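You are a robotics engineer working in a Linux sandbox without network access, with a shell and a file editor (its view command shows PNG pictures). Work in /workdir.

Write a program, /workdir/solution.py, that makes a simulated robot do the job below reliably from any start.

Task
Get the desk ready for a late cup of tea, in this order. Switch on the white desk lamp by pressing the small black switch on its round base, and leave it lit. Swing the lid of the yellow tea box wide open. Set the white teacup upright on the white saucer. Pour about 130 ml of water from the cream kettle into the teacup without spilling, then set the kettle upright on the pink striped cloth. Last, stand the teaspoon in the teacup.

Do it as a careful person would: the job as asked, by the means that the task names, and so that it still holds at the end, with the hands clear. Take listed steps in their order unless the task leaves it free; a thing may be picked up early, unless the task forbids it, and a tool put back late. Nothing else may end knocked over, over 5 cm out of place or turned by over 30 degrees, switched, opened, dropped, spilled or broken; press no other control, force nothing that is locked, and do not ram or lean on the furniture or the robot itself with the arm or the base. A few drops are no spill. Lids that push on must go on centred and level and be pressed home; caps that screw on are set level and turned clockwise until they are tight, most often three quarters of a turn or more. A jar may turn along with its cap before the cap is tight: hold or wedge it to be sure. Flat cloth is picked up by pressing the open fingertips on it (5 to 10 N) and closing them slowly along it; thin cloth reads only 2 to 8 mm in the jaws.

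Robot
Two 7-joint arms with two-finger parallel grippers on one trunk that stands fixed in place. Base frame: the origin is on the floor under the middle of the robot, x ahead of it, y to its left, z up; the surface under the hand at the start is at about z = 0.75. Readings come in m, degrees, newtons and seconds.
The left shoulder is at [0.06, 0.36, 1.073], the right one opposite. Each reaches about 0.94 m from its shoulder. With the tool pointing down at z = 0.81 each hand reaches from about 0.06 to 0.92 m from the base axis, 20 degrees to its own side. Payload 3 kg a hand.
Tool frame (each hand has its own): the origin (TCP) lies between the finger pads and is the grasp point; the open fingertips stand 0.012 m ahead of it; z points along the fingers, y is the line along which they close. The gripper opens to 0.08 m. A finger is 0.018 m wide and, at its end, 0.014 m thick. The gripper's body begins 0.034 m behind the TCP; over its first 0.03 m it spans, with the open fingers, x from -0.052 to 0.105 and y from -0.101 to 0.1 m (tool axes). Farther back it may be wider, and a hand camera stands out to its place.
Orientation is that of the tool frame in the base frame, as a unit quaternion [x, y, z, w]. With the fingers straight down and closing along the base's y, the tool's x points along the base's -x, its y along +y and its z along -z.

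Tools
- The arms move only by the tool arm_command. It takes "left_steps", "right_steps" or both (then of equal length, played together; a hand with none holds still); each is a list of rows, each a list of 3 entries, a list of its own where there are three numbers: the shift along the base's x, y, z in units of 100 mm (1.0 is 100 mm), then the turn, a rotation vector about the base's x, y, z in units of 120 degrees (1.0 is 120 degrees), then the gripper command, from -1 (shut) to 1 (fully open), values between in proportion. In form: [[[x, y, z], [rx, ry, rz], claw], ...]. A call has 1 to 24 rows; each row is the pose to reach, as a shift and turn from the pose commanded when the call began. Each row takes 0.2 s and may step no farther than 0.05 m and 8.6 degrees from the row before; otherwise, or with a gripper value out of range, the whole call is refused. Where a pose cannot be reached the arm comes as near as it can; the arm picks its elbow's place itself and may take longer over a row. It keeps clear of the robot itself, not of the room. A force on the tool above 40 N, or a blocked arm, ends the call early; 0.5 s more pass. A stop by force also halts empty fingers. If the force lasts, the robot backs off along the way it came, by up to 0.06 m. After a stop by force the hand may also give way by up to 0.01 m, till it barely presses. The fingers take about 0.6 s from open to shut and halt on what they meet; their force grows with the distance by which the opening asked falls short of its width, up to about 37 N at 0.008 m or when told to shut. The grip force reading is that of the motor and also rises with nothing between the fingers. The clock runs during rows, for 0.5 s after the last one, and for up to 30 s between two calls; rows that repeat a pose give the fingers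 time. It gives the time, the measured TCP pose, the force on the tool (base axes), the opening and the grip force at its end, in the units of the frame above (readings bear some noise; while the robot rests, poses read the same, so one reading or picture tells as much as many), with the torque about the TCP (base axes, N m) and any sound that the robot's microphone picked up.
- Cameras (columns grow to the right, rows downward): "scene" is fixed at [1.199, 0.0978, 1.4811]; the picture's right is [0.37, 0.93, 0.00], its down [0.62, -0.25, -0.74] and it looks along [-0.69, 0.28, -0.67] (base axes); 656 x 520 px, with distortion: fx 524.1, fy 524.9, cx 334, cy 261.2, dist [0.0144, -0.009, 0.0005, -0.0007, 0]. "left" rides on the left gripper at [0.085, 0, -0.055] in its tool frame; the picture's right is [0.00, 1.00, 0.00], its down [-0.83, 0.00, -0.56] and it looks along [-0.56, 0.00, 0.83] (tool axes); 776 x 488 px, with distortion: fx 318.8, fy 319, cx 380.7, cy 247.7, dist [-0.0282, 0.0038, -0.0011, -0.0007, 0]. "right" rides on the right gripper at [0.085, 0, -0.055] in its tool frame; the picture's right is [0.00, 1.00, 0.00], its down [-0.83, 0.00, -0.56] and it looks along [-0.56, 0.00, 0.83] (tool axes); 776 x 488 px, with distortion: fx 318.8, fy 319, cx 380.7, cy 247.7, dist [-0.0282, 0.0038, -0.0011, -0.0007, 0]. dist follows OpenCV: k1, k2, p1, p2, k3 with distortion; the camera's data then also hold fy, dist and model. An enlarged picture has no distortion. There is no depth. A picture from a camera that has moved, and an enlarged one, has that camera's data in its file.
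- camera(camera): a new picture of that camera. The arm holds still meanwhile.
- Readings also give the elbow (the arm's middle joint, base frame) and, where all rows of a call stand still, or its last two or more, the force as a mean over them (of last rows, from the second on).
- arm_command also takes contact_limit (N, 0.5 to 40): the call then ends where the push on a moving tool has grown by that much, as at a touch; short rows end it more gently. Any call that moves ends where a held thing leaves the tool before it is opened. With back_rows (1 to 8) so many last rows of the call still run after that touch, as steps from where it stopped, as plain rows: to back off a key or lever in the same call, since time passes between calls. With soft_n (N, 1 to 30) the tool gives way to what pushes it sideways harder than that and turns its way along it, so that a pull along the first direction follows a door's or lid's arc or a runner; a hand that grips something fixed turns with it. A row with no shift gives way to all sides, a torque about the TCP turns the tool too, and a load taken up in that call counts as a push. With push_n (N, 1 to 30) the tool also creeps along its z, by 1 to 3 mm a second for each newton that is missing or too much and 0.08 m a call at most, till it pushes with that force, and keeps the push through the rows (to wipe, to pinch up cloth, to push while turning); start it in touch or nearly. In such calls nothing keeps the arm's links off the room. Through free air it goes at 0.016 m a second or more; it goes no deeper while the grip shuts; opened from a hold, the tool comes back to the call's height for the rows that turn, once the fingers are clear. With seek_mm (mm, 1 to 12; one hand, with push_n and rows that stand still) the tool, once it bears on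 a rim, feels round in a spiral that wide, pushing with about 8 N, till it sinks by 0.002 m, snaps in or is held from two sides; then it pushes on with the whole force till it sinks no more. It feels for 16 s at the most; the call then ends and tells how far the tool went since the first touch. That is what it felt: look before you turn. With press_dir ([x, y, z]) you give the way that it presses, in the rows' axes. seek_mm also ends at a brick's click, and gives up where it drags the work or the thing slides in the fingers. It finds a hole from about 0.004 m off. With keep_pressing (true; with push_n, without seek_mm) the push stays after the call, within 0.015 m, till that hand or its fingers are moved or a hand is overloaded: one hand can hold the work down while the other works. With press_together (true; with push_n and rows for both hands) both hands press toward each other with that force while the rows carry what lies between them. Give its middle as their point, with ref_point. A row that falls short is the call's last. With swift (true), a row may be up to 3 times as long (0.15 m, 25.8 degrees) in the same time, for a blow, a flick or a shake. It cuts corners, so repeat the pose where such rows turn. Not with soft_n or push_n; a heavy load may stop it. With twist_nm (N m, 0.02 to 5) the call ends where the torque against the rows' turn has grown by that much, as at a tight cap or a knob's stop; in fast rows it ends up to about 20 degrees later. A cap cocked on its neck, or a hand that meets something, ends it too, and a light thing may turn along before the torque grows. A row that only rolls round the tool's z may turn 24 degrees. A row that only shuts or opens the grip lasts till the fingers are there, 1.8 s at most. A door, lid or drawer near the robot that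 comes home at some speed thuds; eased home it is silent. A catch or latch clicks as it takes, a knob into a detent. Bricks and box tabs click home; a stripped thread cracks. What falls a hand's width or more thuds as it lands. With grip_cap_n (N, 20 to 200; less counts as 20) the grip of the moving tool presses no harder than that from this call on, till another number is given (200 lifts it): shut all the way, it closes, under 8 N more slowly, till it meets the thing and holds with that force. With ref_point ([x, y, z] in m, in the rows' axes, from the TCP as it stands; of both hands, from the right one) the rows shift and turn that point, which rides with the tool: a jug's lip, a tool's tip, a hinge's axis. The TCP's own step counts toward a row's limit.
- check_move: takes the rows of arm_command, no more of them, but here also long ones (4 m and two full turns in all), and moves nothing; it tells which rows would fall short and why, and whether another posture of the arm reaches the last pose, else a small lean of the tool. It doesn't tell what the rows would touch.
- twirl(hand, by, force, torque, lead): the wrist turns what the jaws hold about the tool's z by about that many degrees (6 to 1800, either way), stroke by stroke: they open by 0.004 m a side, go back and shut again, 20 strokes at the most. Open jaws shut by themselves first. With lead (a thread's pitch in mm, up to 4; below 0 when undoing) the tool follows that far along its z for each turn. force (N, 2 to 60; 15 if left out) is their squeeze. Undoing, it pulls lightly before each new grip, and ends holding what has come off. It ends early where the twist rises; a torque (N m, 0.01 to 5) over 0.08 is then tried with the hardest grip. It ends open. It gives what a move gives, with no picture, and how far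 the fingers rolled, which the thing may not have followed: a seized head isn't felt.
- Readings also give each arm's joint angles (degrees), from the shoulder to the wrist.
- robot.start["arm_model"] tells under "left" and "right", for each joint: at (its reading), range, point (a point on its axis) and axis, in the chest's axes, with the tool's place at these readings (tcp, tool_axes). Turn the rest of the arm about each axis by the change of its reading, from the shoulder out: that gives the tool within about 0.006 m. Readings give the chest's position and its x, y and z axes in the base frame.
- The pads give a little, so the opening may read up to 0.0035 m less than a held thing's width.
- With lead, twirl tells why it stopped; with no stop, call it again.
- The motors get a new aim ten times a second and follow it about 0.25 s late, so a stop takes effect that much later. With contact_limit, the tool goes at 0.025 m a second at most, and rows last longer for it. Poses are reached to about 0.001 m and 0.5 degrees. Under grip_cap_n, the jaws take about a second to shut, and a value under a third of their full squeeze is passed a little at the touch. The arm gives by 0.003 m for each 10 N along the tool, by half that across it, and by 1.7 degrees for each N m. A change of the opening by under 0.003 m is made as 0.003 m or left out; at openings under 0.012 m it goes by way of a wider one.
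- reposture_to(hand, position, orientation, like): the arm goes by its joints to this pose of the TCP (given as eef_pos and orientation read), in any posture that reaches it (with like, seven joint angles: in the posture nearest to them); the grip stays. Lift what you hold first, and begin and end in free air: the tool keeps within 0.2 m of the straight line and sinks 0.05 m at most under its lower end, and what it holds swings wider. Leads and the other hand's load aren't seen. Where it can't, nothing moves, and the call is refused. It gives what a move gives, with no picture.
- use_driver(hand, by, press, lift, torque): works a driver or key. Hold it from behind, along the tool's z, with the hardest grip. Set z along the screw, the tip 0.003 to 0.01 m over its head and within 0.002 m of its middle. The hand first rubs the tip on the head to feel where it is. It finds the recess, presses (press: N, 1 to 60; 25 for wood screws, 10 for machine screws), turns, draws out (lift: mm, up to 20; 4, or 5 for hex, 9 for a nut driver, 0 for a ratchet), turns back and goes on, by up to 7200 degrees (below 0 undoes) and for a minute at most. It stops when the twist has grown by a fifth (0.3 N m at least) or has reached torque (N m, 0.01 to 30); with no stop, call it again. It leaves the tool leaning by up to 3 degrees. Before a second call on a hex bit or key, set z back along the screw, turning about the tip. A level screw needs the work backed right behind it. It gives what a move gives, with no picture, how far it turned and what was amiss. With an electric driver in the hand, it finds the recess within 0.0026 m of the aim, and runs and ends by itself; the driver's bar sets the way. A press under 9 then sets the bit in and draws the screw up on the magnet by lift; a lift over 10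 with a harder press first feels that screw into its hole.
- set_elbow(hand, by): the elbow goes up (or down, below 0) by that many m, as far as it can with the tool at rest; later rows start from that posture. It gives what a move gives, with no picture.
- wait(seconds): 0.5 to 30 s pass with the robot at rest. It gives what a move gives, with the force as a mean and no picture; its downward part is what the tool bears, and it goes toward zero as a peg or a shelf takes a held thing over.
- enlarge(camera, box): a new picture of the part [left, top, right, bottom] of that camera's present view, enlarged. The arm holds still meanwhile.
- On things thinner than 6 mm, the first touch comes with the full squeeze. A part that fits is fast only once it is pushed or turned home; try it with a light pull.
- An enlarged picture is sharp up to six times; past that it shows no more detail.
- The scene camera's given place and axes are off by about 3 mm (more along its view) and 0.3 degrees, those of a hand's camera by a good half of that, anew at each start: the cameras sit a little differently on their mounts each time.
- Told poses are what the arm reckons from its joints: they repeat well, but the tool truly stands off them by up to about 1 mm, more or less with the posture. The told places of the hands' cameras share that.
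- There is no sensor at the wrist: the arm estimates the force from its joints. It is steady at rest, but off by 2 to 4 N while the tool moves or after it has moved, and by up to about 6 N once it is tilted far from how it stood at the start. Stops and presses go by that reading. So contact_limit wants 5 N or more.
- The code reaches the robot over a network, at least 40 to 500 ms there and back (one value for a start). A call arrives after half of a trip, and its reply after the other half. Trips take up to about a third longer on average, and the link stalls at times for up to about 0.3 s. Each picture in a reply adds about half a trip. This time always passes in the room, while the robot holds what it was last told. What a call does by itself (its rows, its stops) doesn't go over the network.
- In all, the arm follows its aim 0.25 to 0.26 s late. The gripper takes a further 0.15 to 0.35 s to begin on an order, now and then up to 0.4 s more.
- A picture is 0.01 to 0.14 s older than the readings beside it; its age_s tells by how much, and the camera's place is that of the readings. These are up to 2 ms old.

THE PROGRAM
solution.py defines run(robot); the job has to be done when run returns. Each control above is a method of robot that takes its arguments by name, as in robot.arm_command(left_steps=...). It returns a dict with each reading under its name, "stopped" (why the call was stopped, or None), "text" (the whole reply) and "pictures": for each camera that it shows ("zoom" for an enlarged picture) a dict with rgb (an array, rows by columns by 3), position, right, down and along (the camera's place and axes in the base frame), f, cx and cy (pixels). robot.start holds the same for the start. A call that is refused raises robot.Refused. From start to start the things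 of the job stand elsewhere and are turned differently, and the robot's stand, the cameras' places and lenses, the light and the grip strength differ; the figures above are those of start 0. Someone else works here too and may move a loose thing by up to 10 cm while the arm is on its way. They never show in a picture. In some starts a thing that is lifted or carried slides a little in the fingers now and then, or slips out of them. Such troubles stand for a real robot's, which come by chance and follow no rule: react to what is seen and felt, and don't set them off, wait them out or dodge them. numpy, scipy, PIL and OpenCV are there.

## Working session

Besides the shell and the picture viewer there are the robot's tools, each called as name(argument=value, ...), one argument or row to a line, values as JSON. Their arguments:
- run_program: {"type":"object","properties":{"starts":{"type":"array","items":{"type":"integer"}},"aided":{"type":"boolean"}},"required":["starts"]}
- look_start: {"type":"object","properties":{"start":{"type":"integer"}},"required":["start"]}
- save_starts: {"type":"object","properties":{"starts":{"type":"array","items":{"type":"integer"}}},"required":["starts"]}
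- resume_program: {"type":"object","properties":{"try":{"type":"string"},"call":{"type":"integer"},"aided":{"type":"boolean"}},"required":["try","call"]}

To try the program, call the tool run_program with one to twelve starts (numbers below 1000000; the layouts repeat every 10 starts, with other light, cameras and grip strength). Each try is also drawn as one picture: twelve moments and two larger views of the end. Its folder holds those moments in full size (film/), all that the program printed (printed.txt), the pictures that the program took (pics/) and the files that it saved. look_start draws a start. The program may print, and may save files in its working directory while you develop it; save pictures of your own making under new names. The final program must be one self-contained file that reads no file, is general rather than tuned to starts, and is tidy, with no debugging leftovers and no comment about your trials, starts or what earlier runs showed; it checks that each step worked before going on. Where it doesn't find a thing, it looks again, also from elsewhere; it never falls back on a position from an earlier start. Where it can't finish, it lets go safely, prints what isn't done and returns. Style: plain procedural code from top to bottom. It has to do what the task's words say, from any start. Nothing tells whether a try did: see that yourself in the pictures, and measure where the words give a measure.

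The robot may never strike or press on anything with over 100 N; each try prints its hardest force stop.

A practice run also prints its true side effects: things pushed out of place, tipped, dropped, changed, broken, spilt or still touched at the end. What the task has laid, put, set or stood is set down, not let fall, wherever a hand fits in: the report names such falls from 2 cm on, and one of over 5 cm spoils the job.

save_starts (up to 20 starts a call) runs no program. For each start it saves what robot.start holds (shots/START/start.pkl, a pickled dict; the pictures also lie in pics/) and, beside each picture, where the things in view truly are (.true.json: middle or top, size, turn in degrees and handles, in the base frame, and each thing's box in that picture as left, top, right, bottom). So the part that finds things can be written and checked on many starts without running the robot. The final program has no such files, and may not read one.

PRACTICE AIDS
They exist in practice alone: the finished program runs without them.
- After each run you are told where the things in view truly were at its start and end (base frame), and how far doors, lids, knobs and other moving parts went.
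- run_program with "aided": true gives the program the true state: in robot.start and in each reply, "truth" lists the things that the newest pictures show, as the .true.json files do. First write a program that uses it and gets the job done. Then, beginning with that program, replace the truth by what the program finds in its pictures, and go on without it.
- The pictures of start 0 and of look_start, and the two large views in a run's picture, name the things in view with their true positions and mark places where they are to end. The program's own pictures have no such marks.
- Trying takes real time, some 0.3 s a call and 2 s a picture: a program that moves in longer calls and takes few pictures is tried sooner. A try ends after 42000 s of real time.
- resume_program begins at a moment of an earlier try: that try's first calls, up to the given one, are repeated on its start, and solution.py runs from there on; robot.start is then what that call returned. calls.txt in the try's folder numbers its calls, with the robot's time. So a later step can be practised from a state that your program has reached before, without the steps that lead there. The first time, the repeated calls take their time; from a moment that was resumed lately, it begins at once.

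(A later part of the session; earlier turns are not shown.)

```bash
cd /workdir && cat dev/src/f_look.py dev/pv.py
```

```text
# ---------------------------------------------------------------- looking

THINGS = ("kettle", "cup", "saucer", "lamp", "box", "cloth", "spoon")
# How far a thing tends to slip in the fingers, along and about the tool's axes.
SLIPS = {"cup": np.array([0.003, 0.001, 0.005, 0.03, 0.14, 0.04]), "kettle": np.array([0.003, 0.001, 0.003, 0.05, 0.05, 0.03])}


def look(camera):
    return view_of(state["robot"].camera(camera=camera)["pictures"][camera], camera)


def box_round(view, points):
    corners = pixels(view, points)
    return [int(side) for side in (*np.maximum(corners.min(axis=0), 0), *np.minimum(corners.max(axis=0), view["size"]))]


def enlarged(camera, box):
    return view_of(state["robot"].enlarge(camera=camera, box=box)["pictures"]["zoom"], camera)


def within(place, distance):
    return lambda places: np.linalg.norm((places - place)[..., :2], axis=-1) < distance


def keep(name, pose):
    """Note where a thing stands. A cup in the saucer and a kettle on the cloth stand a little higher."""
    under, height = {"cup": ("saucer", WELL), "kettle": ("cloth", 0.003)}.get(name, (None, 0))
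    on_it = under in state["things"] and within(pose[0], 0.03)(state["things"][under][0])
    state["things"][name] = standing(pose[0], yaw_of(pose), height * on_it)


def is_plain(name, sighting, strictness=1.0):
    return sighting["match"] > strictness * LOOKS[name]["least"] and sighting["seen"] > 0.2


def likeliest(name, sightings, misses=()):
    """The strongest sighting. It counts less where it is far from before, turned otherwise, or was missed from close by."""
    before = state["things"].get(name)
    for sighting in sightings:
        pose = sighting["pose"]
        if sighting["match"] < 0.8:
            sighting["match"] *= 0.85 ** sum(within(place, 0.025)(pose[0]) for place in misses)
        if before:
            sighting["evidence"] *= 1 - (0.25 if name == "box" else 0.06) * min(1, abs(wrap(yaw_of(pose) - yaw_of(before))) / 0.6)
            sighting["evidence"] *= 1 if within(before[0], 0.13)(pose[0]) else 0.5
    return strongest([sighting for sighting in sightings if is_plain(name, sighting)] or sightings)[0]


def magnified(views, name, sighting):
    """The sighting of a small thing as it holds up in enlarged pictures."""
    pose = sighting["pose"]
    showing = [view for view in views if in_sight(view, placed(ring(0.04, 0.01, 8), pose), but=(name,)).mean() > 0.4]
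    showing.sort(key=lambda view: -sharpness(view, pose[0]))
    closer = [enlarged(view["camera"], box_round(view, placed(ring(0.14, 0, 12), pose))) for view in showing[:2]]
    return settled(closer, name, pose, 0.008, 0.1) if closer else sighting


def locate(views, name, thorough):
    """Find a thing in the cameras' present views and note its place. Tells whether it was seen."""
    before = state["things"].get(name)
    found = [settled(views, name, before, 0.005, 0.05)] if before else []
    if thorough or not found:
        found += search(views, name, within(np.zeros(3), 1.2), before[0][2] - DESK if before else 0)
    elif found[0]["seen"] > 0.3 and not is_plain(name, found[0]):
        found += search(views, name, within(before[0], 0.13))
    sure = thorough and name == "spoon"
    if sure:
        found = [magnified(views, name, sighting) for sighting in strongest(found)[:4]]
    sighting = likeliest(name, found, state["misses"][name]) if found else None
    if not sighting or not is_plain(name, sighting, 1.25 if sure else 1):
        return False
    pose, exact = sighting["pose"], state["exact"].get(name)
    if exact and within(exact[0], 0.012)(pose[0]):
        pose = exact if name in ("kettle", "box", "lamp", "spoon") and near(exact, pose, 0.02, 0.2) else (exact[0], pose[1])
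    keep(name, pose)
    return True


def take_stock(views):
    """Bring the places of the things up to date. The lamp is left alone, since it looks quite different once lit."""
    state["views"] = views
    for name in THINGS:
        if name not in (state["left"]["holds"], state["right"]["holds"]) and not (name == "lamp" and name in state["things"]):
            locate(views, name, thorough=False)


def turn_cup(view, place, thought):
    """The cup's pose with its handle where that stands out against the desk, else as it was thought to point."""
    arc = ((0.05, 0.052), (0.055, 0.052), (0.061, 0.047), (0.0635, 0.04), (0.06, 0.03))
    points = place + np.vstack([ring(radius, height, 120) for radius, height in arc])
    beside = in_sight(view, points, but=("cup",))
    beside &= ~behind(SHAPES["cup"][:1], view["eye"] - place, points - place + 0.1 * unit(points - view["eye"]))
    wood = look_up(view, 0, points[None], DIRECTIONS + WOOD)[0]
    bare, covered = ((share * beside).reshape(len(arc), -1).mean(axis=0) for share in (wood, 1 - wood))
    score = covered * np.sqrt(np.roll(bare, 7) * np.roll(bare, -7))
    score = (np.roll(score, 1) + score + np.roll(score, -1)) / 3
    return place, spin(UP, np.radians(3 * score.argmax())) if score.max() > 0.45 else thought[1]


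def look_closely(name, hand):
    """Place a thing exactly, by the camera of a hand that is near it. Tells whether it was there."""
    thought, view = state["things"][name], look(hand)
    found = [settled([view], name, thought, shift, turn) for shift, turn in ((0.002, 0.02), (0.006, 0.07), (0.012, 0.12))]
    sighting = likeliest(name, found + search([view], name, within(thought[0], 0.13), thought[0][2] - DESK))
    as_thought = within(thought[0], 0.015)(sighting["pose"][0])
    if not is_plain(name, sighting, 0.75 if as_thought else 1):
        state["misses"][name].append(thought[0])
        return False
    state["misses"][name].clear()
    keep(name, turn_cup(view, sighting["pose"][0], thought) if name == "cup" else sighting["pose"])
    state["exact"][name] = state["things"][name]
    return True


def align_scene(name):
    """Tell from a thing that has been placed exactly where the scene camera really is."""
    view, exact = state["views"][0], state["things"][name]
    sighting = settled([view], name, exact, 0.008, 0.03)
    if sighting["match"] > 0.7 and sighting["seen"] > 0.25 and within(exact[0], 0.02)(sighting["pose"][0]):
        state["scene eyes"].append(view["eye"] + (exact[0] - sighting["pose"][0]) * [1, 1, 0])


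def look_at_load(hand):
    """See how the thing sits in the fingers. Tells whether it has slipped so far that its way must be planned anew."""
    arm, view, thought = state[hand], look(hand), held_pose(hand)
    name, grip = arm["holds"], arm["grip"]
    poses = [fit([view], name, thought, size * SLIPS[name], grip, rounds=12) for size in (0.5, 0.5, 1, 1, 2, 2, 3)]
    poses = [fit([view], name, pose, 0.3 * SLIPS[name], grip, rounds=8) for pose in poses]
    (match, _, _), pose = max(((likeness(view, name, pose), pose) for pose in poses), key=lambda pair: pair[0][2])
    if match > 0.6 and (name == "kettle" or not near(pose, thought, 0.005, 0.08)):
        arm["grip"] = joined(inverse(pose), pose_of(hand))
        arm["load"] = load_of(name, arm["grip"])
    return not near(held_pose(hand), thought, 0.016, 0.17)


def desk_is_bare(points):
    """Whether each of these points of the desk shows as plain wood in one of the latest views."""
    if len(points) == 0:
        return True
    points = np.array(points)
    wood = [in_sight(view, points) * look_up(view, 1, points[None], DIRECTIONS + WOOD)[0] for view in state["views"]]
    return bool((np.max(wood, axis=0) > 0.5).all())


def warmth(points):
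    """How warm the light is at these points, in each of the latest views that shows them."""
    values = []
    for view in state["views"]:
        columns, rows = np.clip(np.round(pixels(view, points)).astype(int), 0, view["size"] - 1).T
        values.append(np.where(in_sight(view, points), view["tones"][rows, columns] @ [0, 1, -1], np.nan))
    return np.array(values)


def note_darkness():
    pool = placed(np.vstack([ring(radius, 0, int(400 * radius), (0.3, 0)) for radius in (0.04, 0.08, 0.12, 0.16)]), state["things"]["lamp"])
    state["darkness"] = pool, warmth(pool)


def lamp_is_lit():
    pool, before = state["darkness"]
    return np.nanmedian(warmth(pool) - before) > 0.1


def lid_angle(hand):
    """How far the box's lid stands open."""
    view, angles, evidence = look(hand), np.radians(np.arange(0, 121, 12)), []
    for angle in angles:
        SHAPES["box"] = box_shape(angle)
        evidence.append(settled([view], "box", state["things"]["box"], 0.004, 0.03)["evidence"])
    SHAPES["box"] = box_shape(angles[np.argmax(evidence)])
    return angles[np.argmax(evidence)]


def spoon_stands(view, least):
    """Whether the spoon's handle is seen leaning out of the cup."""
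    cup = state["things"]["cup"][0]
    for yaw in np.radians(np.arange(0, 360, 12)):
        leaning = joined((cup, spin(UP, yaw)), (np.array([-0.036, 0, 0.05]), spin([0, 1, 0], np.radians(44))))
        pose = fit([view], "raised spoon", leaning, np.array([0.003, 0.003, 0.003, 0.15, 0.04, 0.06]), rounds=8)
        match, share, _ = likeness(view, "raised spoon", pose)
        if match > least and share > 0.2:
            return True
    return False
exec(open('/workdir/dev/off.py').read())
from grid import load
import time
def run_pics(run):
    D=pickle.load(open(f'/workdir/runs/{run}/dump.pkl','rb')); P=[p for p in sorted(glob.glob(f'/workdir/runs/{run}/pics/*.png')) if 'zoom' not in p and '/000_' not in p]
    return list(zip(D,P))
RUNS=['027_start2']+['028_start%d'%i for i in (10,11,13,14,15,16,17,18,19)]+['029_start%d'%i for i in range(20,30)]
if os.environ.get('RUNS'): RUNS=[r.split('/')[3] for r in sorted(glob.glob('/workdir/runs/%s_start*/dump.pkl'%os.environ['RUNS'])) if len(pickle.load(open(r,'rb')))>9]
def enter(d):
    """set the state to that of a dump entry; gives the true things"""
    R=dict(state['readings'])
    for h in HANDS:
        a=d['arms'][h]; R[h+'_joint angles']=np.degrees(a['q']); R[h+'_eef_pos']=a['pose'][0]; R[h+'_orientation']=Rotation.from_matrix(a['pose'][1]).as_quat(); R[h+'_width']=a['width']
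        state[h].update(holds=a['holds'],grip=a['grip'],opening=a['width'])
    state['readings']=R; T=true_things(d['truth']); state['things']=dict(T)
    SHAPES['box']=box_shape(np.radians(d['truth']['tea box lid']['now'])); state['lid open']=d['lid']
    return T
def draw(im,view,name,pose,s=1,col=(0,0,255),count=900,probes=False):
    p,c,sh=expected(view,name,pose,count)
    for q,k in zip((pixels(view,placed(p,pose))+0.5)*s-0.5,c):
        if k<DIRECTIONS: cv2.circle(im,tuple(np.round(q*8).astype(int)),5,col,-1,cv2.LINE_AA,3)
        elif probes: cv2.circle(im,tuple(np.round(q).astype(int)),0,(0,255,0),-1)
def crop(pic,view,items,size=380,pad=1.25,label=''):
    s=3; im=cv2.resize(pic['rgb'][:,:,::-1],None,fx=s,fy=s,interpolation=cv2.INTER_CUBIC); name,pose=items[0][:2]
    q=pixels(view,placed(outline(name,placed(view['eye'],inverse(pose)))[0],pose)); q=np.clip(q,0,view['size'])
    c=(q.min(0)+q.max(0))/2; r=max((q.max(0)-q.min(0)).max()/2*pad,20); k=size/(2*r)
    M=np.array([[k,0,size/2-k*c[0]],[0,k,size/2-k*c[1]]]); im=cv2.warpAffine(pic['rgb'][:,:,::-1].copy(),M,(size,size),flags=cv2.INTER_CUBIC)
    for it,col in zip(items,((0,0,255),(0,255,0),(255,0,0))):
        p,ch,sh=expected(view,it[0],it[1],500)
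        for x in pixels(view,placed(p[ch<DIRECTIONS],it[1]))*k+M[:,2]: cv2.circle(im,tuple(np.round(x*8).astype(int).tolist()),4,col,-1,cv2.LINE_AA,3)
    cv2.putText(im,label,(3,12),0,0.4,(0,0,0),3); cv2.putText(im,label,(3,12),0,0.4,(0,255,255),1)
    return im
def sheet(ims,cols,out='view/a.png'):
    ims=ims+[np.zeros_like(ims[0])]*(-len(ims)%cols); cv2.imwrite('/workdir/'+out,np.vstack([np.hstack(ims[i:i+cols]) for i in range(0,len(ims),cols)]))
def err(p,t): return np.r_[1000*(p[0]-t[0])[:2],np.degrees(wrap(yaw_of(p)-yaw_of(t)))]
```

```bash
cd /workdir && cat dev/src/m_hands.py
```

```text
# ---------------------------------------------------------------- what the steps share

def camera_pose(eye, target, down):
    """The tool's pose that puts its camera at eye, looking at target, with this way down in the picture."""
    along = unit(target - eye)
    down = unit(down - along * (down @ along))
    axes = np.column_stack([np.cross(down, along), down, along]) @ CAMERA_AXES.T
    return eye - axes @ CAMERA_PLACE, axes


def lookouts(hand, eyes, target, cost):
    """Plans, best first, that point the hand's camera at target and leave the scene camera its view."""
    choices = []
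    for eye in eyes:
        across = unit(np.cross(UP, target - eye) + 1e-6)
        choices += [dict(pose=camera_pose(eye, target, down), cost=cost(eye) + extra)
                    for down, extra in ((UP + 0.1 * np.cross(across, UP), 0), (across, 0.1), (-across, 0.1))]
    plans = open_plans(choices, hands=(hand,), seeds=6, floor=0.1)
    watched = np.array([target] + [pose[0] + 0.04 * UP for pose in state["things"].values()])
    for plan in plans:
        centres, radii = arm_balls(hand, plan["first"][None])
        hidden = sight_gap(state["scene eye"][None], watched, centres[0], radii)[0].min(axis=1) < 0.05
        plan["cost"] += 0.3 * hidden[0] + 0.15 * hidden[1:].sum()
    return sorted(plans, key=worth, reverse=True)


def go_home(hand):
    """Take the arm high up on its own side, where its camera overlooks the desk."""
    arm = state[hand]
    if "home" not in arm:
        side = 1 if hand == "left" else -1
        known = [pose[0] for pose in state["things"].values()] or [np.array([0.55, 0, DESK])]
        eyes = [np.array([x, side * y, z]) for x in (0.15, 0.25, 0.35) for y in (0.5, 0.58, 0.66) for z in (1.3, 1.4)]
        plans = lookouts(hand, eyes, np.mean(known, axis=0), lambda eye: eye[0] - abs(eye[1]))
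        if not plans:
            raise Failed(f"no resting place for the {hand} arm")
        arm["home"] = plans[0]["first"]
    if np.abs(posture(hand) - arm["home"]).max() > 0.1:
        travel(hand, arm["home"])


def seek(name):
    """Look for a thing from other places with a free hand, first where it was seen last. Tells whether it was found."""
    spots = [np.array([x, y, DESK]) for x, y in ((0.5, -0.25), (0.5, 0.15), (0.75, -0.1), (0.4, -0.55), (0.35, -0.05), (0.6, 0.4))]
    spots = [state["things"][name][0]] * 2 + spots[:2] if name in state["things"] else spots
    used = []
    for spot in spots:
        eyes = [spot + point for point in np.vstack([ring(0.1, 0.42, 6), ring(0.27, 0.36, 10)])]
        balls = np.vstack([np.zeros((1, 4))] + [np.column_stack([centres[0], radii]) for centres, radii in
                                                (arm_balls(hand, posture(hand)[None]) for hand in HANDS if state[hand]["holds"])])

        def cost(eye):
            return 1 - unhidden(eye, spot + ring(0.05, 0.02, 8), balls, but=(name,)).mean() + sum(within(eye, 0.2)(old) for old in used)

        plans = [plan for hand in HANDS if not state[hand]["holds"] for plan in lookouts(hand, eyes, spot, cost)[:1]]
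        for plan in sorted(plans, key=worth)[-1:]:
            travel(plan["hand"], plan["first"])
            used.append(plan["pose"][0])
            found = locate([look(plan["hand"])], name, thorough=True)
            go_home(plan["hand"])
            if found:
                return True
    return False


def survey(*needed):
    """Look round with all cameras. What is needed is searched for all over the desk, if need be from elsewhere."""
    take_stock([look(camera) for camera in ("scene", *HANDS)])
    find(*needed)


def find(*names):
    for name in names:
        if not locate(state["views"], name, thorough=True) and not seek(name) and name not in state["things"]:
            raise Failed(f"the {name} is nowhere to be seen")


def best(plans, what):
    if not plans:
        raise Failed(f"no way to {what}")
    return plans[0]


def approach(name, planner, plans=None):
    """Take a hand to where its plan begins, and look at the thing from there and from each of the plan's stations.

    Gives the plan and a function that moves a planned pose along with where the thing turned out to be.
    """
    for _ in range(4):
        plan, thought = best(plans or planner(), f"get at the {name}"), state["things"][name]
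        hand, way_back, plans = plan["hand"], [], None

        def follow_thing(pose):
            return joined(state["things"][name], joined(inverse(thought), pose))

        set_jaws(hand, plan["opening"])
        travel(hand, plan["first"])
        for station in [None, *plan.get("stations", ())]:
            if station is not None:
                way_back.insert(0, pose_of(hand))
                move(hand, follow_thing(station))
            if not look_closely(name, hand) or not near(follow_thing(plan["aim"]), plan["aim"], 0.02, np.radians(15)):
                break
        else:
            align_scene(name)
            return plan, follow_thing
        state["doubt"] += 0.1
        if way_back:
            move(hand, *way_back)
        go_home(hand)
        survey(name)
    raise Failed(f"the {name} was never where it had been seen")


def plan_grasp(name, grips, stations):
    """Plans that end with the open fingers round the thing.

    Each of the grips is a dict: the tool's pose in the thing's frame, a cost and perhaps the nudge that the
    closing fingers give the thing. A station lies so far back and up from the grip.
    """
    choices = []
    for option in grips:
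        aim = joined(joined(state["things"][name], option.get("nudge", UNMOVED)), option["grip"])
        first, *others = [raised(backed(aim, back), up) for back, up in stations]
        choices.append(dict(option, pose=first, stations=others, aim=aim, opening=OPENINGS[name]))
    plans = open_plans(choices, seeds=max(16, 500 // len(choices)), opening=OPENINGS[name])
    return extend(plans, "in", lambda plan: [dict(way=[*plan["stations"], plan["aim"]])],
                  touching=(name,), floor=None, opening=OPENINGS[name])


def plan_carry(plans, name, leg, options, count=30, touching=()):
    """Add a leg with the thing in the hand; options(plan, its pose) lists dicts with the thing's stops."""
    def tool_options(plan):
        return [{**option, leg + " stops": option["stops"], "way": [joined(stop, plan["grip"]) for stop in option["stops"]]}
                for option in options(plan, joined(plan["pose"], inverse(plan["grip"])))]

    return extend(plans, leg, tool_options, count, touching=touching, gone=(name,), floor=None,
                  opening=np.mean(WIDTHS[name]), load=lambda plan: load_of(name, plan["grip"]))


def plan_release(plans, name, touching=()):
    return extend(plans, "out", lambda plan: [dict(way=[backed(plan["pose"], 0.07)])],
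                  touching=touching, gone=(name,), floor=None, opening=OPENINGS[name])


def plan_held(hand):
    return plan_from_here(hand, grip=state[hand]["grip"])


def grasp(name, planner, plans=None):
    """Take a thing in the fingers. Gives the plan and the function that fits its poses to the thing."""
    plan, follow_thing = approach(name, planner, plans)
    hand, aim = plan["hand"], follow_thing(plan["aim"])
    if name == "spoon":
        if glide(hand, raised(aim, -0.005), step=0.001, contact_limit=6):
            move(hand, raised(pose_of(hand), 0.0015))
        if not near(pose_of(hand), aim, 0.008, 0.1):
            raise Failed("the fingers met something beside the spoon")
    else:
        move(hand, aim, step=0.008, contact_limit=10)
    if not WIDTHS[name][0] < set_jaws(hand, 0) < WIDTHS[name][1]:
        set_jaws(hand, OPENINGS[name])
        raise Failed(f"the fingers missed the {name}")
    grip = joined(inverse(joined(state["things"][name], plan.get("nudge", UNMOVED))), pose_of(hand))
    state[hand].update(holds=name, grip=grip, load=load_of(name, grip))
    state[hand]["trail"] = [held_pose(hand)]
    return plan, follow_thing


def is_pinched(hand):
    least, most = WIDTHS[state[hand]["holds"]]
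    return least < reading(hand, "width") < most


def check_hold(hand):
    """Make sure that the thing is still between the pads. Tells whether it sits there as before."""
    name = state[hand]["holds"]
    if not is_pinched(hand):
        raise Failed(f"the {name} slipped off the pads")
    return name not in SLIPS or not look_at_load(hand)


def held_pose(hand):
    return joined(pose_of(hand), inverse(state[hand]["grip"]))


def carry(hand, *poses, **options):
    """Take what the hand holds through these poses of its own, on a way that has to be free."""
    state[hand]["trail"] += through([held_pose(hand), *poses])
    move(hand, *[joined(pose, state[hand]["grip"]) for pose in poses], **options)


def carry_watchfully(hand, stops, **options):
    """Carry in stages, with a check of the hold after each. Tells whether it got through without a slip."""
    way = through([held_pose(hand), *stops], 0.02, 0.12)
    for stage in np.array_split(np.arange(len(way)), (len(way) + 4) // 5):
        carry(hand, *way[stage[0]:stage[-1] + 1], **options)
        if not check_hold(hand):
            return False
    return True


def lower(hand, pose, spare=0.008):
    """Let what the hand holds down on to its pose, or that much deeper, until it touches."""
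    glide(hand, raised(joined(pose, state[hand]["grip"]), -spare), step=0.0015, contact_limit=6)


def let_go(hand):
    """Open the fingers and draw them back."""
    arm = state[hand]
    name = arm["holds"]
    keep(name, held_pose(hand))
    arm.update(holds=None, load=np.zeros((0, 4)))
    set_jaws(hand, OPENINGS[name], rows=5)
    move(hand, backed(pose_of(hand), 0.07), step=0.008)


def put_back(hand):
    """Take what the hand holds back the way it came; if that is barred, set it down where it is."""
    trail, grip, now = state[hand]["trail"], state[hand]["grip"], held_pose(hand)
    latest = np.round([np.linalg.norm(place - now[0]) + 0.1 * np.linalg.norm(turn_between(axes, now[1])) for place, axes in trail], 2).argmin()
    if glide(hand, *[joined(pose, grip) for pose in trail[latest::-1]], step=0.012, angle=0.05, contact_limit=20):
        now = held_pose(hand)
        glide(hand, joined(standing(now[0], yaw_of(now)), grip), step=0.005, angle=0.03, contact_limit=15)


def withdraw(hand):
    """After a failed attempt: put back what the hand holds and take the hand clear."""
    name = state[hand]["holds"]
    if name:
        # Shut jaws may still hold the thin spoon, and a kettle may hang behind the pads, which its weight tells.
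        if is_pinched(hand) or name == "spoon" or (name == "kettle" and reading(hand, "force")[2] < -5):
            put_back(hand)
        let_go(hand)
    elif room(hand, posture(hand)[None])[0] < 0.015:
        glide(hand, backed(pose_of(hand), 0.06), step=0.008, contact_limit=15)
    go_home(hand)


def plan_shift(name, grasps, goals, ways, planner, least):
    """Plans to set a thing at one of the goals, where the planner finds more ease than least.

    ways(pose, goal) lists dicts with the thing's stops.
    """
    was, chosen = state["things"][name], []
    for goal in goals[state["attempt"]:] + goals[:state["attempt"]]:
        plans = plan_release(plan_carry(grasps, name, "shift", lambda plan, pose: ways(pose, goal)), name)
        if plans:
            state["things"][name] = goal
            ease = min(plans[0]["ease"] + 0.3, max([plan["ease"] for plan in planner()], default=0))
            state["things"][name] = was
            if ease > least + 0.1:
                least, chosen = ease, plans
        if least > 0.6:
            break
    return chosen


def make_room(planner, name, shift_planner, wanted):
    """The planner's plans; while they have less ease than wanted, the named thing is shifted first."""
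    plans = planner()
    for _ in range(2):
        ease = plans[0]["ease"] if plans else 0
        shifts = shift_planner(ease) if ease < wanted and name in state["things"] else []
        if not shifts:
            break
        plan, follow_thing = grasp(name, lambda: shift_planner(0), shifts)
        hand, stops = plan["hand"], [follow_thing(stop) for stop in plan["shift stops"]]
        if name == "kettle":
            carry(hand, *stops, step=0.008, angle=0.06, rest=2)
        else:
            stops[1:] = [(planned[0], stop[1]) for planned, stop in zip(plan["shift stops"][1:], stops[1:])]
            carry(hand, *stops[:-1], raised(stops[-1], 0.008), step=0.012, angle=0.08)
            check_hold(hand)
            lower(hand, stops[-1], spare=0.005)
        let_go(hand)
        seen = look_closely(name, hand)
        go_home(hand)
        if not seen:
            survey(name)
        plans = planner()
    return plans
```

```bash
cd /workdir && cat dev/src/n_steps.py dev/src/o_kettle.py
```

```text
# ---------------------------------------------------------------- the lamp

def plan_lamp():
    """Press with the shut fingers or, for more reach, with the lower finger of the open hand."""
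    switch, plans = placed(SWITCH, state["things"]["lamp"]), []
    for opening, leans, rolls in ((0, (0, 15, 30, 42, 52), (0, 160, 180, 200)), (0.08, (45, 52, 60), (160, 175, 185, 200))):
        choices = []
        for lean, turn, roll in np.radians(list(product(leans, range(0, 360, 15), rolls))):
            fingers = heading(turn) * np.sin(lean) - UP * np.cos(lean)
            axes = spin(fingers, roll) @ tool_axes(fingers, heading(turn + np.pi / 2))
            low = -np.clip(axes[2, :2] / 0.3, -1, 1)
            corner = [0.007 * low[0], np.sign(low[1]) * 0.047 + 0.003 * low[1] if opening else 0.009 * low[1], 0.012]
            aim = switch - axes @ corner, axes
            choices.append(dict(pose=raised(backed(aim, 0.06), 0.015), aim=aim, opening=opening, cost=0.35 * lean + opening))
        plans += extend(open_plans(choices, count=400, seeds=12, opening=opening, floor=0.03), "press",
                        lambda plan: [dict(way=[raised(plan["aim"], 0.01), raised(plan["aim"], -0.004)])],
                        touching=("lamp base",), floor=None, opening=opening)
    return best_plans(plans, 1)


def switch_on_lamp():
    find("lamp")
    if "darkness" not in state:
        note_darkness()
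    plan, follow_thing = approach("lamp", plan_lamp)
    hand, aim = plan["hand"], follow_thing(plan["aim"])
    start = pose_of(hand)
    move(hand, raised(aim, 0.009), step=0.012)
    glide(hand, raised(aim, -0.018), step=0.0015, contact_limit=(14, 24, 32, 32)[state["attempt"]])
    move(hand, raised(aim, 0.012), start, step=0.012)
    go_home(hand)


# ---------------------------------------------------------------- the tea box

def lid_way(lean, side, push):
    """In the box's frame: tool poses that hook the lid's edge with the fingertips and swing it back."""
    axes = tool_axes([-np.sin(lean), 0, -np.cos(lean)], np.array([0, 1.0, 0]))
    corner = axes @ [0.008, 0, 0.011]
    way = [(0.037, 0.039), (0.03 - push, 0.039), (0.03 - push, 0.048)]
    for angle in np.radians(np.arange(10, 115, 13)):
        radius = np.interp(angle, np.radians([0, 30, 60, 114]), [0.06, 0.055, 0.052, 0.045])
        way.append((HINGE[0] - push + radius * np.cos(angle - 0.03), HINGE[2] + radius * np.sin(angle - 0.03)))
    way += [(-0.03, 0.105), (0, 0.14)]
    return [(np.array([x, side, z]) - corner, axes) for x, z in way]


def plan_lid():
    choices = []
    for lean in np.radians([12, 20, 30, 40, 48]):
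        for side in (0, -0.012, 0.012):
            way = [joined(state["things"]["box"], pose) for pose in lid_way(lean, side, 0.004)]
            choices.append(dict(pose=raised(backed(way[0], 0.03), 0.04), aim=way[1], swing=way, opening=0,
                                cost=abs(lean - 0.75) + 25 * abs(side)))
    return extend(open_plans(choices, seeds=40, opening=0, gone=("lid",)), "swing", lambda plan: [dict(way=plan["swing"])],
                  touching=("box",), gone=("lid",), floor=None, opening=0)


def open_tea_box():
    find("box")
    plan, follow_thing = approach("box", plan_lid, make_room(plan_lid, "cup", plan_cup_off_box, 0.05))
    hand, way = plan["hand"], [follow_thing(pose) for pose in plan["swing"]]
    state["lid open"] = True
    move(hand, way[0], step=0.008, contact_limit=10)
    glide(hand, way[1], step=0.002, contact_limit=6)
    move(hand, *way[2:-2], step=0.003, rest=2, contact_limit=15)
    move(hand, *way[-2:], step=0.01)
    state["lid angle"] = lid_angle(hand)
    go_home(hand)


# ---------------------------------------------------------------- the cup

def plan_cup_grasp():
    """Grips from above on the cup's wall, away from its handle."""
    grips = [dict(grip=(heading(turn) * 0.04 + UP * 0.044, tool_axes(-UP - 0.14 * heading(turn), side * heading(turn))),
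                  cost=0.1 * max(0, np.cos(turn))) for turn, side in product(np.radians(range(60, 301, 20)), (1, -1))]
    return plan_grasp("cup", grips, ((0.078, 0), (0.037, 0)))


def plan_cup_shift(planner, way, distances, least):
    """Plans that set the cup down a little farther on, roughly this way, to suit the planner."""
    cup, goals = state["things"]["cup"], []
    for distance, turn in product(distances, np.radians([0, 40, -40, 80, -80])):
        goal = standing(cup[0] + distance * heading(bearing(way) + turn), yaw_of(cup))
        if desk_is_bare([point for point in placed(ring(0.04, 0, 10), goal) if np.linalg.norm(point - cup[0]) > 0.05]):
            goals.append(goal)
    return plan_shift("cup", plan_cup_grasp(), goals, lambda pose, goal: [dict(stops=[raised(pose, 0.02), raised(goal, 0.02), goal])],
                      planner, least)


def plan_cup_off_box(least):
    return plan_cup_shift(plan_lid, state["things"]["cup"][0] - state["things"]["box"][0], (0.05, 0.09), least)


def plan_cup_halfway(least):
    return plan_cup_shift(plan_cup, state["things"]["saucer"][0] - state["things"]["cup"][0], (0.15, 0.09), least)


def plan_cup():
    return plan_cup_way(plan_cup_grasp())


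def plan_cup_way(plans):
    """Add the way on to the saucer: low over the desk, straight or round what stands between; if need be, wide round it or over it."""
    goal, ways = state["things"]["saucer"][0], []

    def over(plan, cup):
        yaw, aside, found = yaw_of(cup), np.cross(UP, unit(goal - cup[0] + 1e-6)), []
        to_kettle = unit(state["things"].get("kettle", cup)[0] - goal + 1e-6)
        for (height, detour, parts), turn in product(routes, (0, -0.7, 0.7, -1.5, 1.5)):
            stops = [standing(cup[0] + part * (goal - cup[0]) + detour * aside, yaw + part * turn, height) for part in parts]
            stops = [standing(cup[0], yaw, height), *stops, standing(goal, yaw + turn, height), standing(goal, yaw + turn, 0.04)]
            crowding = max(0, heading(yaw + turn) @ to_kettle - 0.3)
            found.append(dict(stops=stops, cost=5 * height + abs(detour) + 0.1 * abs(turn) + 0.6 * crowding))
        return found

    for routes in (list(product((0.04, 0.125), (0, -0.06, 0.06, -0.13, 0.13), [[0.5]])),
                   list(product((0.04, 0.125), (-0.1, 0.1, -0.17, 0.17), ([0, 0.55], [0.3, 0.9]))) + [(0.26, 0, [0.3, 0.7])]):
        carried = plan_carry(plans, "cup", "over", over, touching=("saucer",))
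        carried = plan_carry(carried, "cup", "on", lambda plan, cup: [dict(stops=[raised(cup, WELL - 0.04)])], touching=("saucer",))
        ways = best_plans(ways + plan_release(carried, "cup", touching=("saucer",)), 30)
        if ways and ways[0]["ease"] > 0.5:
            break
    return ways


def stands_on(name, under, distance):
    things = state["things"]
    return name in things and under in things and within(things[under][0], distance)(things[name][0])


def set_cup_on_saucer():
    find("cup", "saucer")
    hand = grasp("cup", plan_cup, make_room(plan_cup, "cup", plan_cup_halfway, 0.25))[0]["hand"]
    state["free spots"].append(state["things"]["cup"][0])
    carry(hand, raised(held_pose(hand), 0.015), step=0.005)
    check_hold(hand)
    for _ in range(6):
        survey("saucer")
        stops = best(plan_cup_way(plan_held(hand)), "carry the cup to the saucer")["over stops"]
        if (carry_watchfully(hand, stops, step=0.012, angle=0.06) and look_closely("saucer", hand)
                and within(stops[-1][0], 0.02)(state["things"]["saucer"][0])):
            break
    else:
        raise Failed("the cup could not be brought over the saucer")
    seat = standing(state["things"]["saucer"][0], yaw_of(held_pose(hand)), WELL)
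    carry(hand, raised(seat, 0.02), raised(seat, 0.008), step=0.006)
    lower(hand, seat)
    let_go(hand)
    look_closely("saucer", hand)
    look_closely("cup", hand)
    go_home(hand)


# ---------------------------------------------------------------- the kettle

# The fingers hold the full kettle only near its balance, so it is rocked on to its toe and
# carried tipped forward, well short of where it pours.
CARRY_TILT = np.radians(50)
CARRY_HEIGHT = 0.055
# The spout is held this high over the cup's foot and this far short of its middle.
SPOUT_HEIGHT = 0.071
SPOUT_BACK = 0.02


def kettle_grips():
    """Grips on the upright of the handle, well below its bend, from either side, closing in the handle's plane."""
    bar, grips = unit([-0.055, 0, 1]), []
    for side in (1, -1):
        for pitch, skew in np.radians([(0, 20), (0, 30), (15, 23), (30, 26)]):
            level = side * np.array([0, 1.0, 0]) * np.cos(skew) - np.cross([0, 1, 0], bar) * np.sin(skew)
            fingers = level * np.cos(pitch) - bar * np.sin(pitch)
            for camera_up in (1, -1) if pitch == 0 else (1,):
                axes = tool_axes(fingers, camera_up * np.cross(level, bar))
                grips.append(dict(grip=(np.array([0.125, 0, 0.13]) - 0.002 * fingers, axes),
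                                  cost=0.3 * pitch + (skew - 0.35) + 0.15 * (camera_up < 0)))
    return grips


def carry_stops(kettle, goal, turn, rise):
    """The kettle's poses from where it hangs until its toe is at goal, turned, and arching by rise."""
    toe, yaw = placed(TOE, kettle), yaw_of(kettle)
    return [tipped(TOE, toe + part * (goal - toe) + rise * min(1, 3 * part, 3 - 3 * part) * UP, yaw + part * turn, CARRY_TILT)
            for part in np.linspace(0, 1, 7)[1:]]


def pouring(yaw, tilt, clearance):
    """The kettle's pose with its spout over the cup, as low as the cup and the toe's clearance allow."""
    cup = state["things"]["cup"][0]
    over_toe = (spin([0, 1, 0], -tilt) @ (SPOUT - TOE))[2] + 0.008
    height = max(DESK + clearance + over_toe, cup[2] + SPOUT_HEIGHT)
    return tipped(SPOUT, np.r_[cup[:2], height] + SPOUT_BACK * heading(yaw), yaw, tilt)


def plan_kettle():
    return plan_lift(plan_grasp("kettle", kettle_grips(), ((0.1, 0.04), (0.06, 0), (0.03, 0))))


def plan_lift(plans):
    def options(plan, kettle):
        toe, yaw, found = placed(TOE, kettle), yaw_of(kettle), []
        for turn in np.radians([0, -25, 25, -50, 50]):
            stops = [tipped(TOE, toe, yaw + turn * np.clip(1.5 * part - 0.3, 0, 1), CARRY_TILT * part)
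                     for part in np.linspace(0, 1, 7)[1:]]
            found.append(dict(stops=stops + [raised(stops[-1], CARRY_HEIGHT)], cost=0.4 * abs(turn)))
        return found

    return (plan_rest if state["poured"] else plan_pour)(plan_carry(plans, "kettle", "lift", options, count=20))


def plan_pour(plans):
    def over(plan, kettle):
        found = []
        for turn in np.radians(np.arange(-200, 201, 20)):
            yaw = yaw_of(kettle) + turn
            goal = placed(TOE, pouring(yaw, CARRY_TILT, CARRY_HEIGHT))
            found += [dict(stops=carry_stops(kettle, goal, turn, rise), cost=0.05 * abs(turn) + 2 * rise) for rise in (0, 0.07)]
        return found

    def forward(plan, kettle):
        yaw = yaw_of(kettle)
        clearance = 0.014 if desk_is_bare(placed(ring(0.05, 0, 8, (0.17, 0)), standing(state["things"]["cup"][0], yaw))) else 0.044
        stops = [pouring(yaw, tilt, clearance) for tilt in np.linspace(CARRY_TILT, np.radians(75), 4)]
        return [dict(stops=stops, clearance=clearance, cost=5 * clearance)]

    def back(plan, kettle):
        stops = [pouring(yaw_of(kettle), np.radians(84), plan["clearance"]), *plan["tip stops"][::-1], plan["over stops"][-1]]
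        return [dict(stops=stops, cost=0.6 * screened(state["scene eye"], plan["hand"], plan["joints"][None], [kettle]))]

    plans = plan_carry(plans, "kettle", "over", over, count=100)
    plans = plan_carry(plans, "kettle", "tip", forward, count=60, touching=("cup",))
    return plan_rest(plan_carry(plans, "kettle", "back", back, count=20, touching=("cup",)))


def plan_rest(plans):
    cloth = state["things"]["cloth"][0] + 0.005 * UP

    def over(plan, kettle):
        found = []
        for turn in np.radians(np.arange(-160, 161, 20)):
            goal = placed(TOE, standing(cloth, yaw_of(kettle) + turn, CARRY_HEIGHT))
            handle = cloth + 0.11 * heading(yaw_of(kettle) + turn)
            crowding = sum(max(0, 0.25 - np.linalg.norm(handle - state["things"][name][0])) for name in ("spoon", "cup")
                           if name in state["things"])
            found += [dict(stops=carry_stops(kettle, goal, turn, rise), cost=0.05 * abs(turn) + 2 * (rise + crowding))
                      for rise in (0, 0.07)]
        return found

    def landing(plan, kettle):
        toe = np.r_[placed(TOE, kettle)[:2], cloth[2]]
        return [dict(stops=[tipped(TOE, toe, yaw_of(kettle), tilt) for tilt in np.linspace(CARRY_TILT, 0, 6)])]

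    plans = plan_carry(plan_carry(plans, "kettle", "rest", over, count=100), "kettle", "land", landing)
    return plan_release(plans, "kettle")


def plan_kettle_turn(least):
    """Plans that turn the kettle where it stands, by the top of its handle."""
    kettle, grips = state["things"]["kettle"], []
    for lean, roll, side in product(np.radians([0, 15, 30]), np.radians([0, -22, 22]), (1, -1)):
        axes = spin([1, 0, 0], roll) @ tool_axes([-np.sin(lean), 0, -np.cos(lean)], np.array([0, side, 0.0]))
        grips.append(dict(grip=(np.array([0.088, 0, 0.181]) - 0.002 * axes[:, 2], axes), cost=0.2 * lean + 0.4 * abs(roll)))
    goals = [standing(kettle[0], yaw_of(kettle) + turn) for turn in np.radians([35, -35, 65, -65, 95, -95, 125, -125, 160, -160])]

    def ways(pose, goal):
        turn = wrap(yaw_of(goal) - yaw_of(pose))
        return [dict(stops=[standing(goal[0], yaw_of(pose) + part * turn) for part in np.linspace(0, 1, 13)[1:]])]

    return plan_shift("kettle", plan_grasp("kettle", grips, ((0.07, 0), (0.03, 0))), goals, ways, plan_kettle, least)


def lift_kettle():
    plan, follow_thing = grasp("kettle", plan_kettle, make_room(plan_kettle, "kettle", plan_kettle_turn, 0.45))
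    state["free spots"].append(state["things"]["kettle"][0])
    carry(plan["hand"], *[follow_thing(stop) for stop in plan["lift stops"]], step=0.012, angle=0.045, rest=2)
    check_hold(plan["hand"])
    return plan["hand"]


def bring_kettle(hand, name, planner, leg):
    """Carry the kettle to the cup or the cloth. Gives the plan by which it got there."""
    for _ in range(6):
        survey(name)
        plan, place = best(planner(plan_held(hand)), f"bring the kettle to the {name}"), state["things"][name][0]
        if carry_watchfully(hand, plan[leg + " stops"], step=0.014, angle=0.06, rest=2):
            survey()
            if within(place, 0.015)(state["things"][name][0]):
                return plan
    raise Failed(f"the kettle could not be brought to the {name}")


def fill_cup(hand):
    plan = bring_kettle(hand, "cup", plan_pour, "over")
    if not stands_on("cup", "saucer", 0.02):
        raise Failed("the cup no longer stands on the saucer")
    pour(hand, plan, *post_watcher(hand, plan))
    carry(hand, *plan["back stops"][-2:], step=0.01, angle=0.05)
    go_home(other_hand(hand))
    check_hold(hand)


def set_kettle_on_cloth(hand):
    landing = bring_kettle(hand, "cloth", plan_rest, "rest")["land stops"]
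    carry(hand, raised(landing[0], 0.012), step=0.008, angle=0.03)
    lower(hand, landing[0], spare=0.012)
    toe, yaw = placed(TOE, held_pose(hand)), yaw_of(landing[0])
    carry(hand, *[tipped(TOE, toe, yaw, tilt) for tilt in np.linspace(CARRY_TILT, 0.05, 8)[1:]], step=0.012, angle=0.045)
    carry(hand, tipped(TOE, toe, yaw, 0), angle=0.015, rest=2)
    let_go(hand)
    look_closely("kettle", hand)
    go_home(hand)


def pour_and_rest():
    find("kettle", *(() if state["poured"] else ("cup", "cloth")))
    hand = lift_kettle()
    if not state["poured"]:
        fill_cup(hand)
    set_kettle_on_cloth(hand)
```

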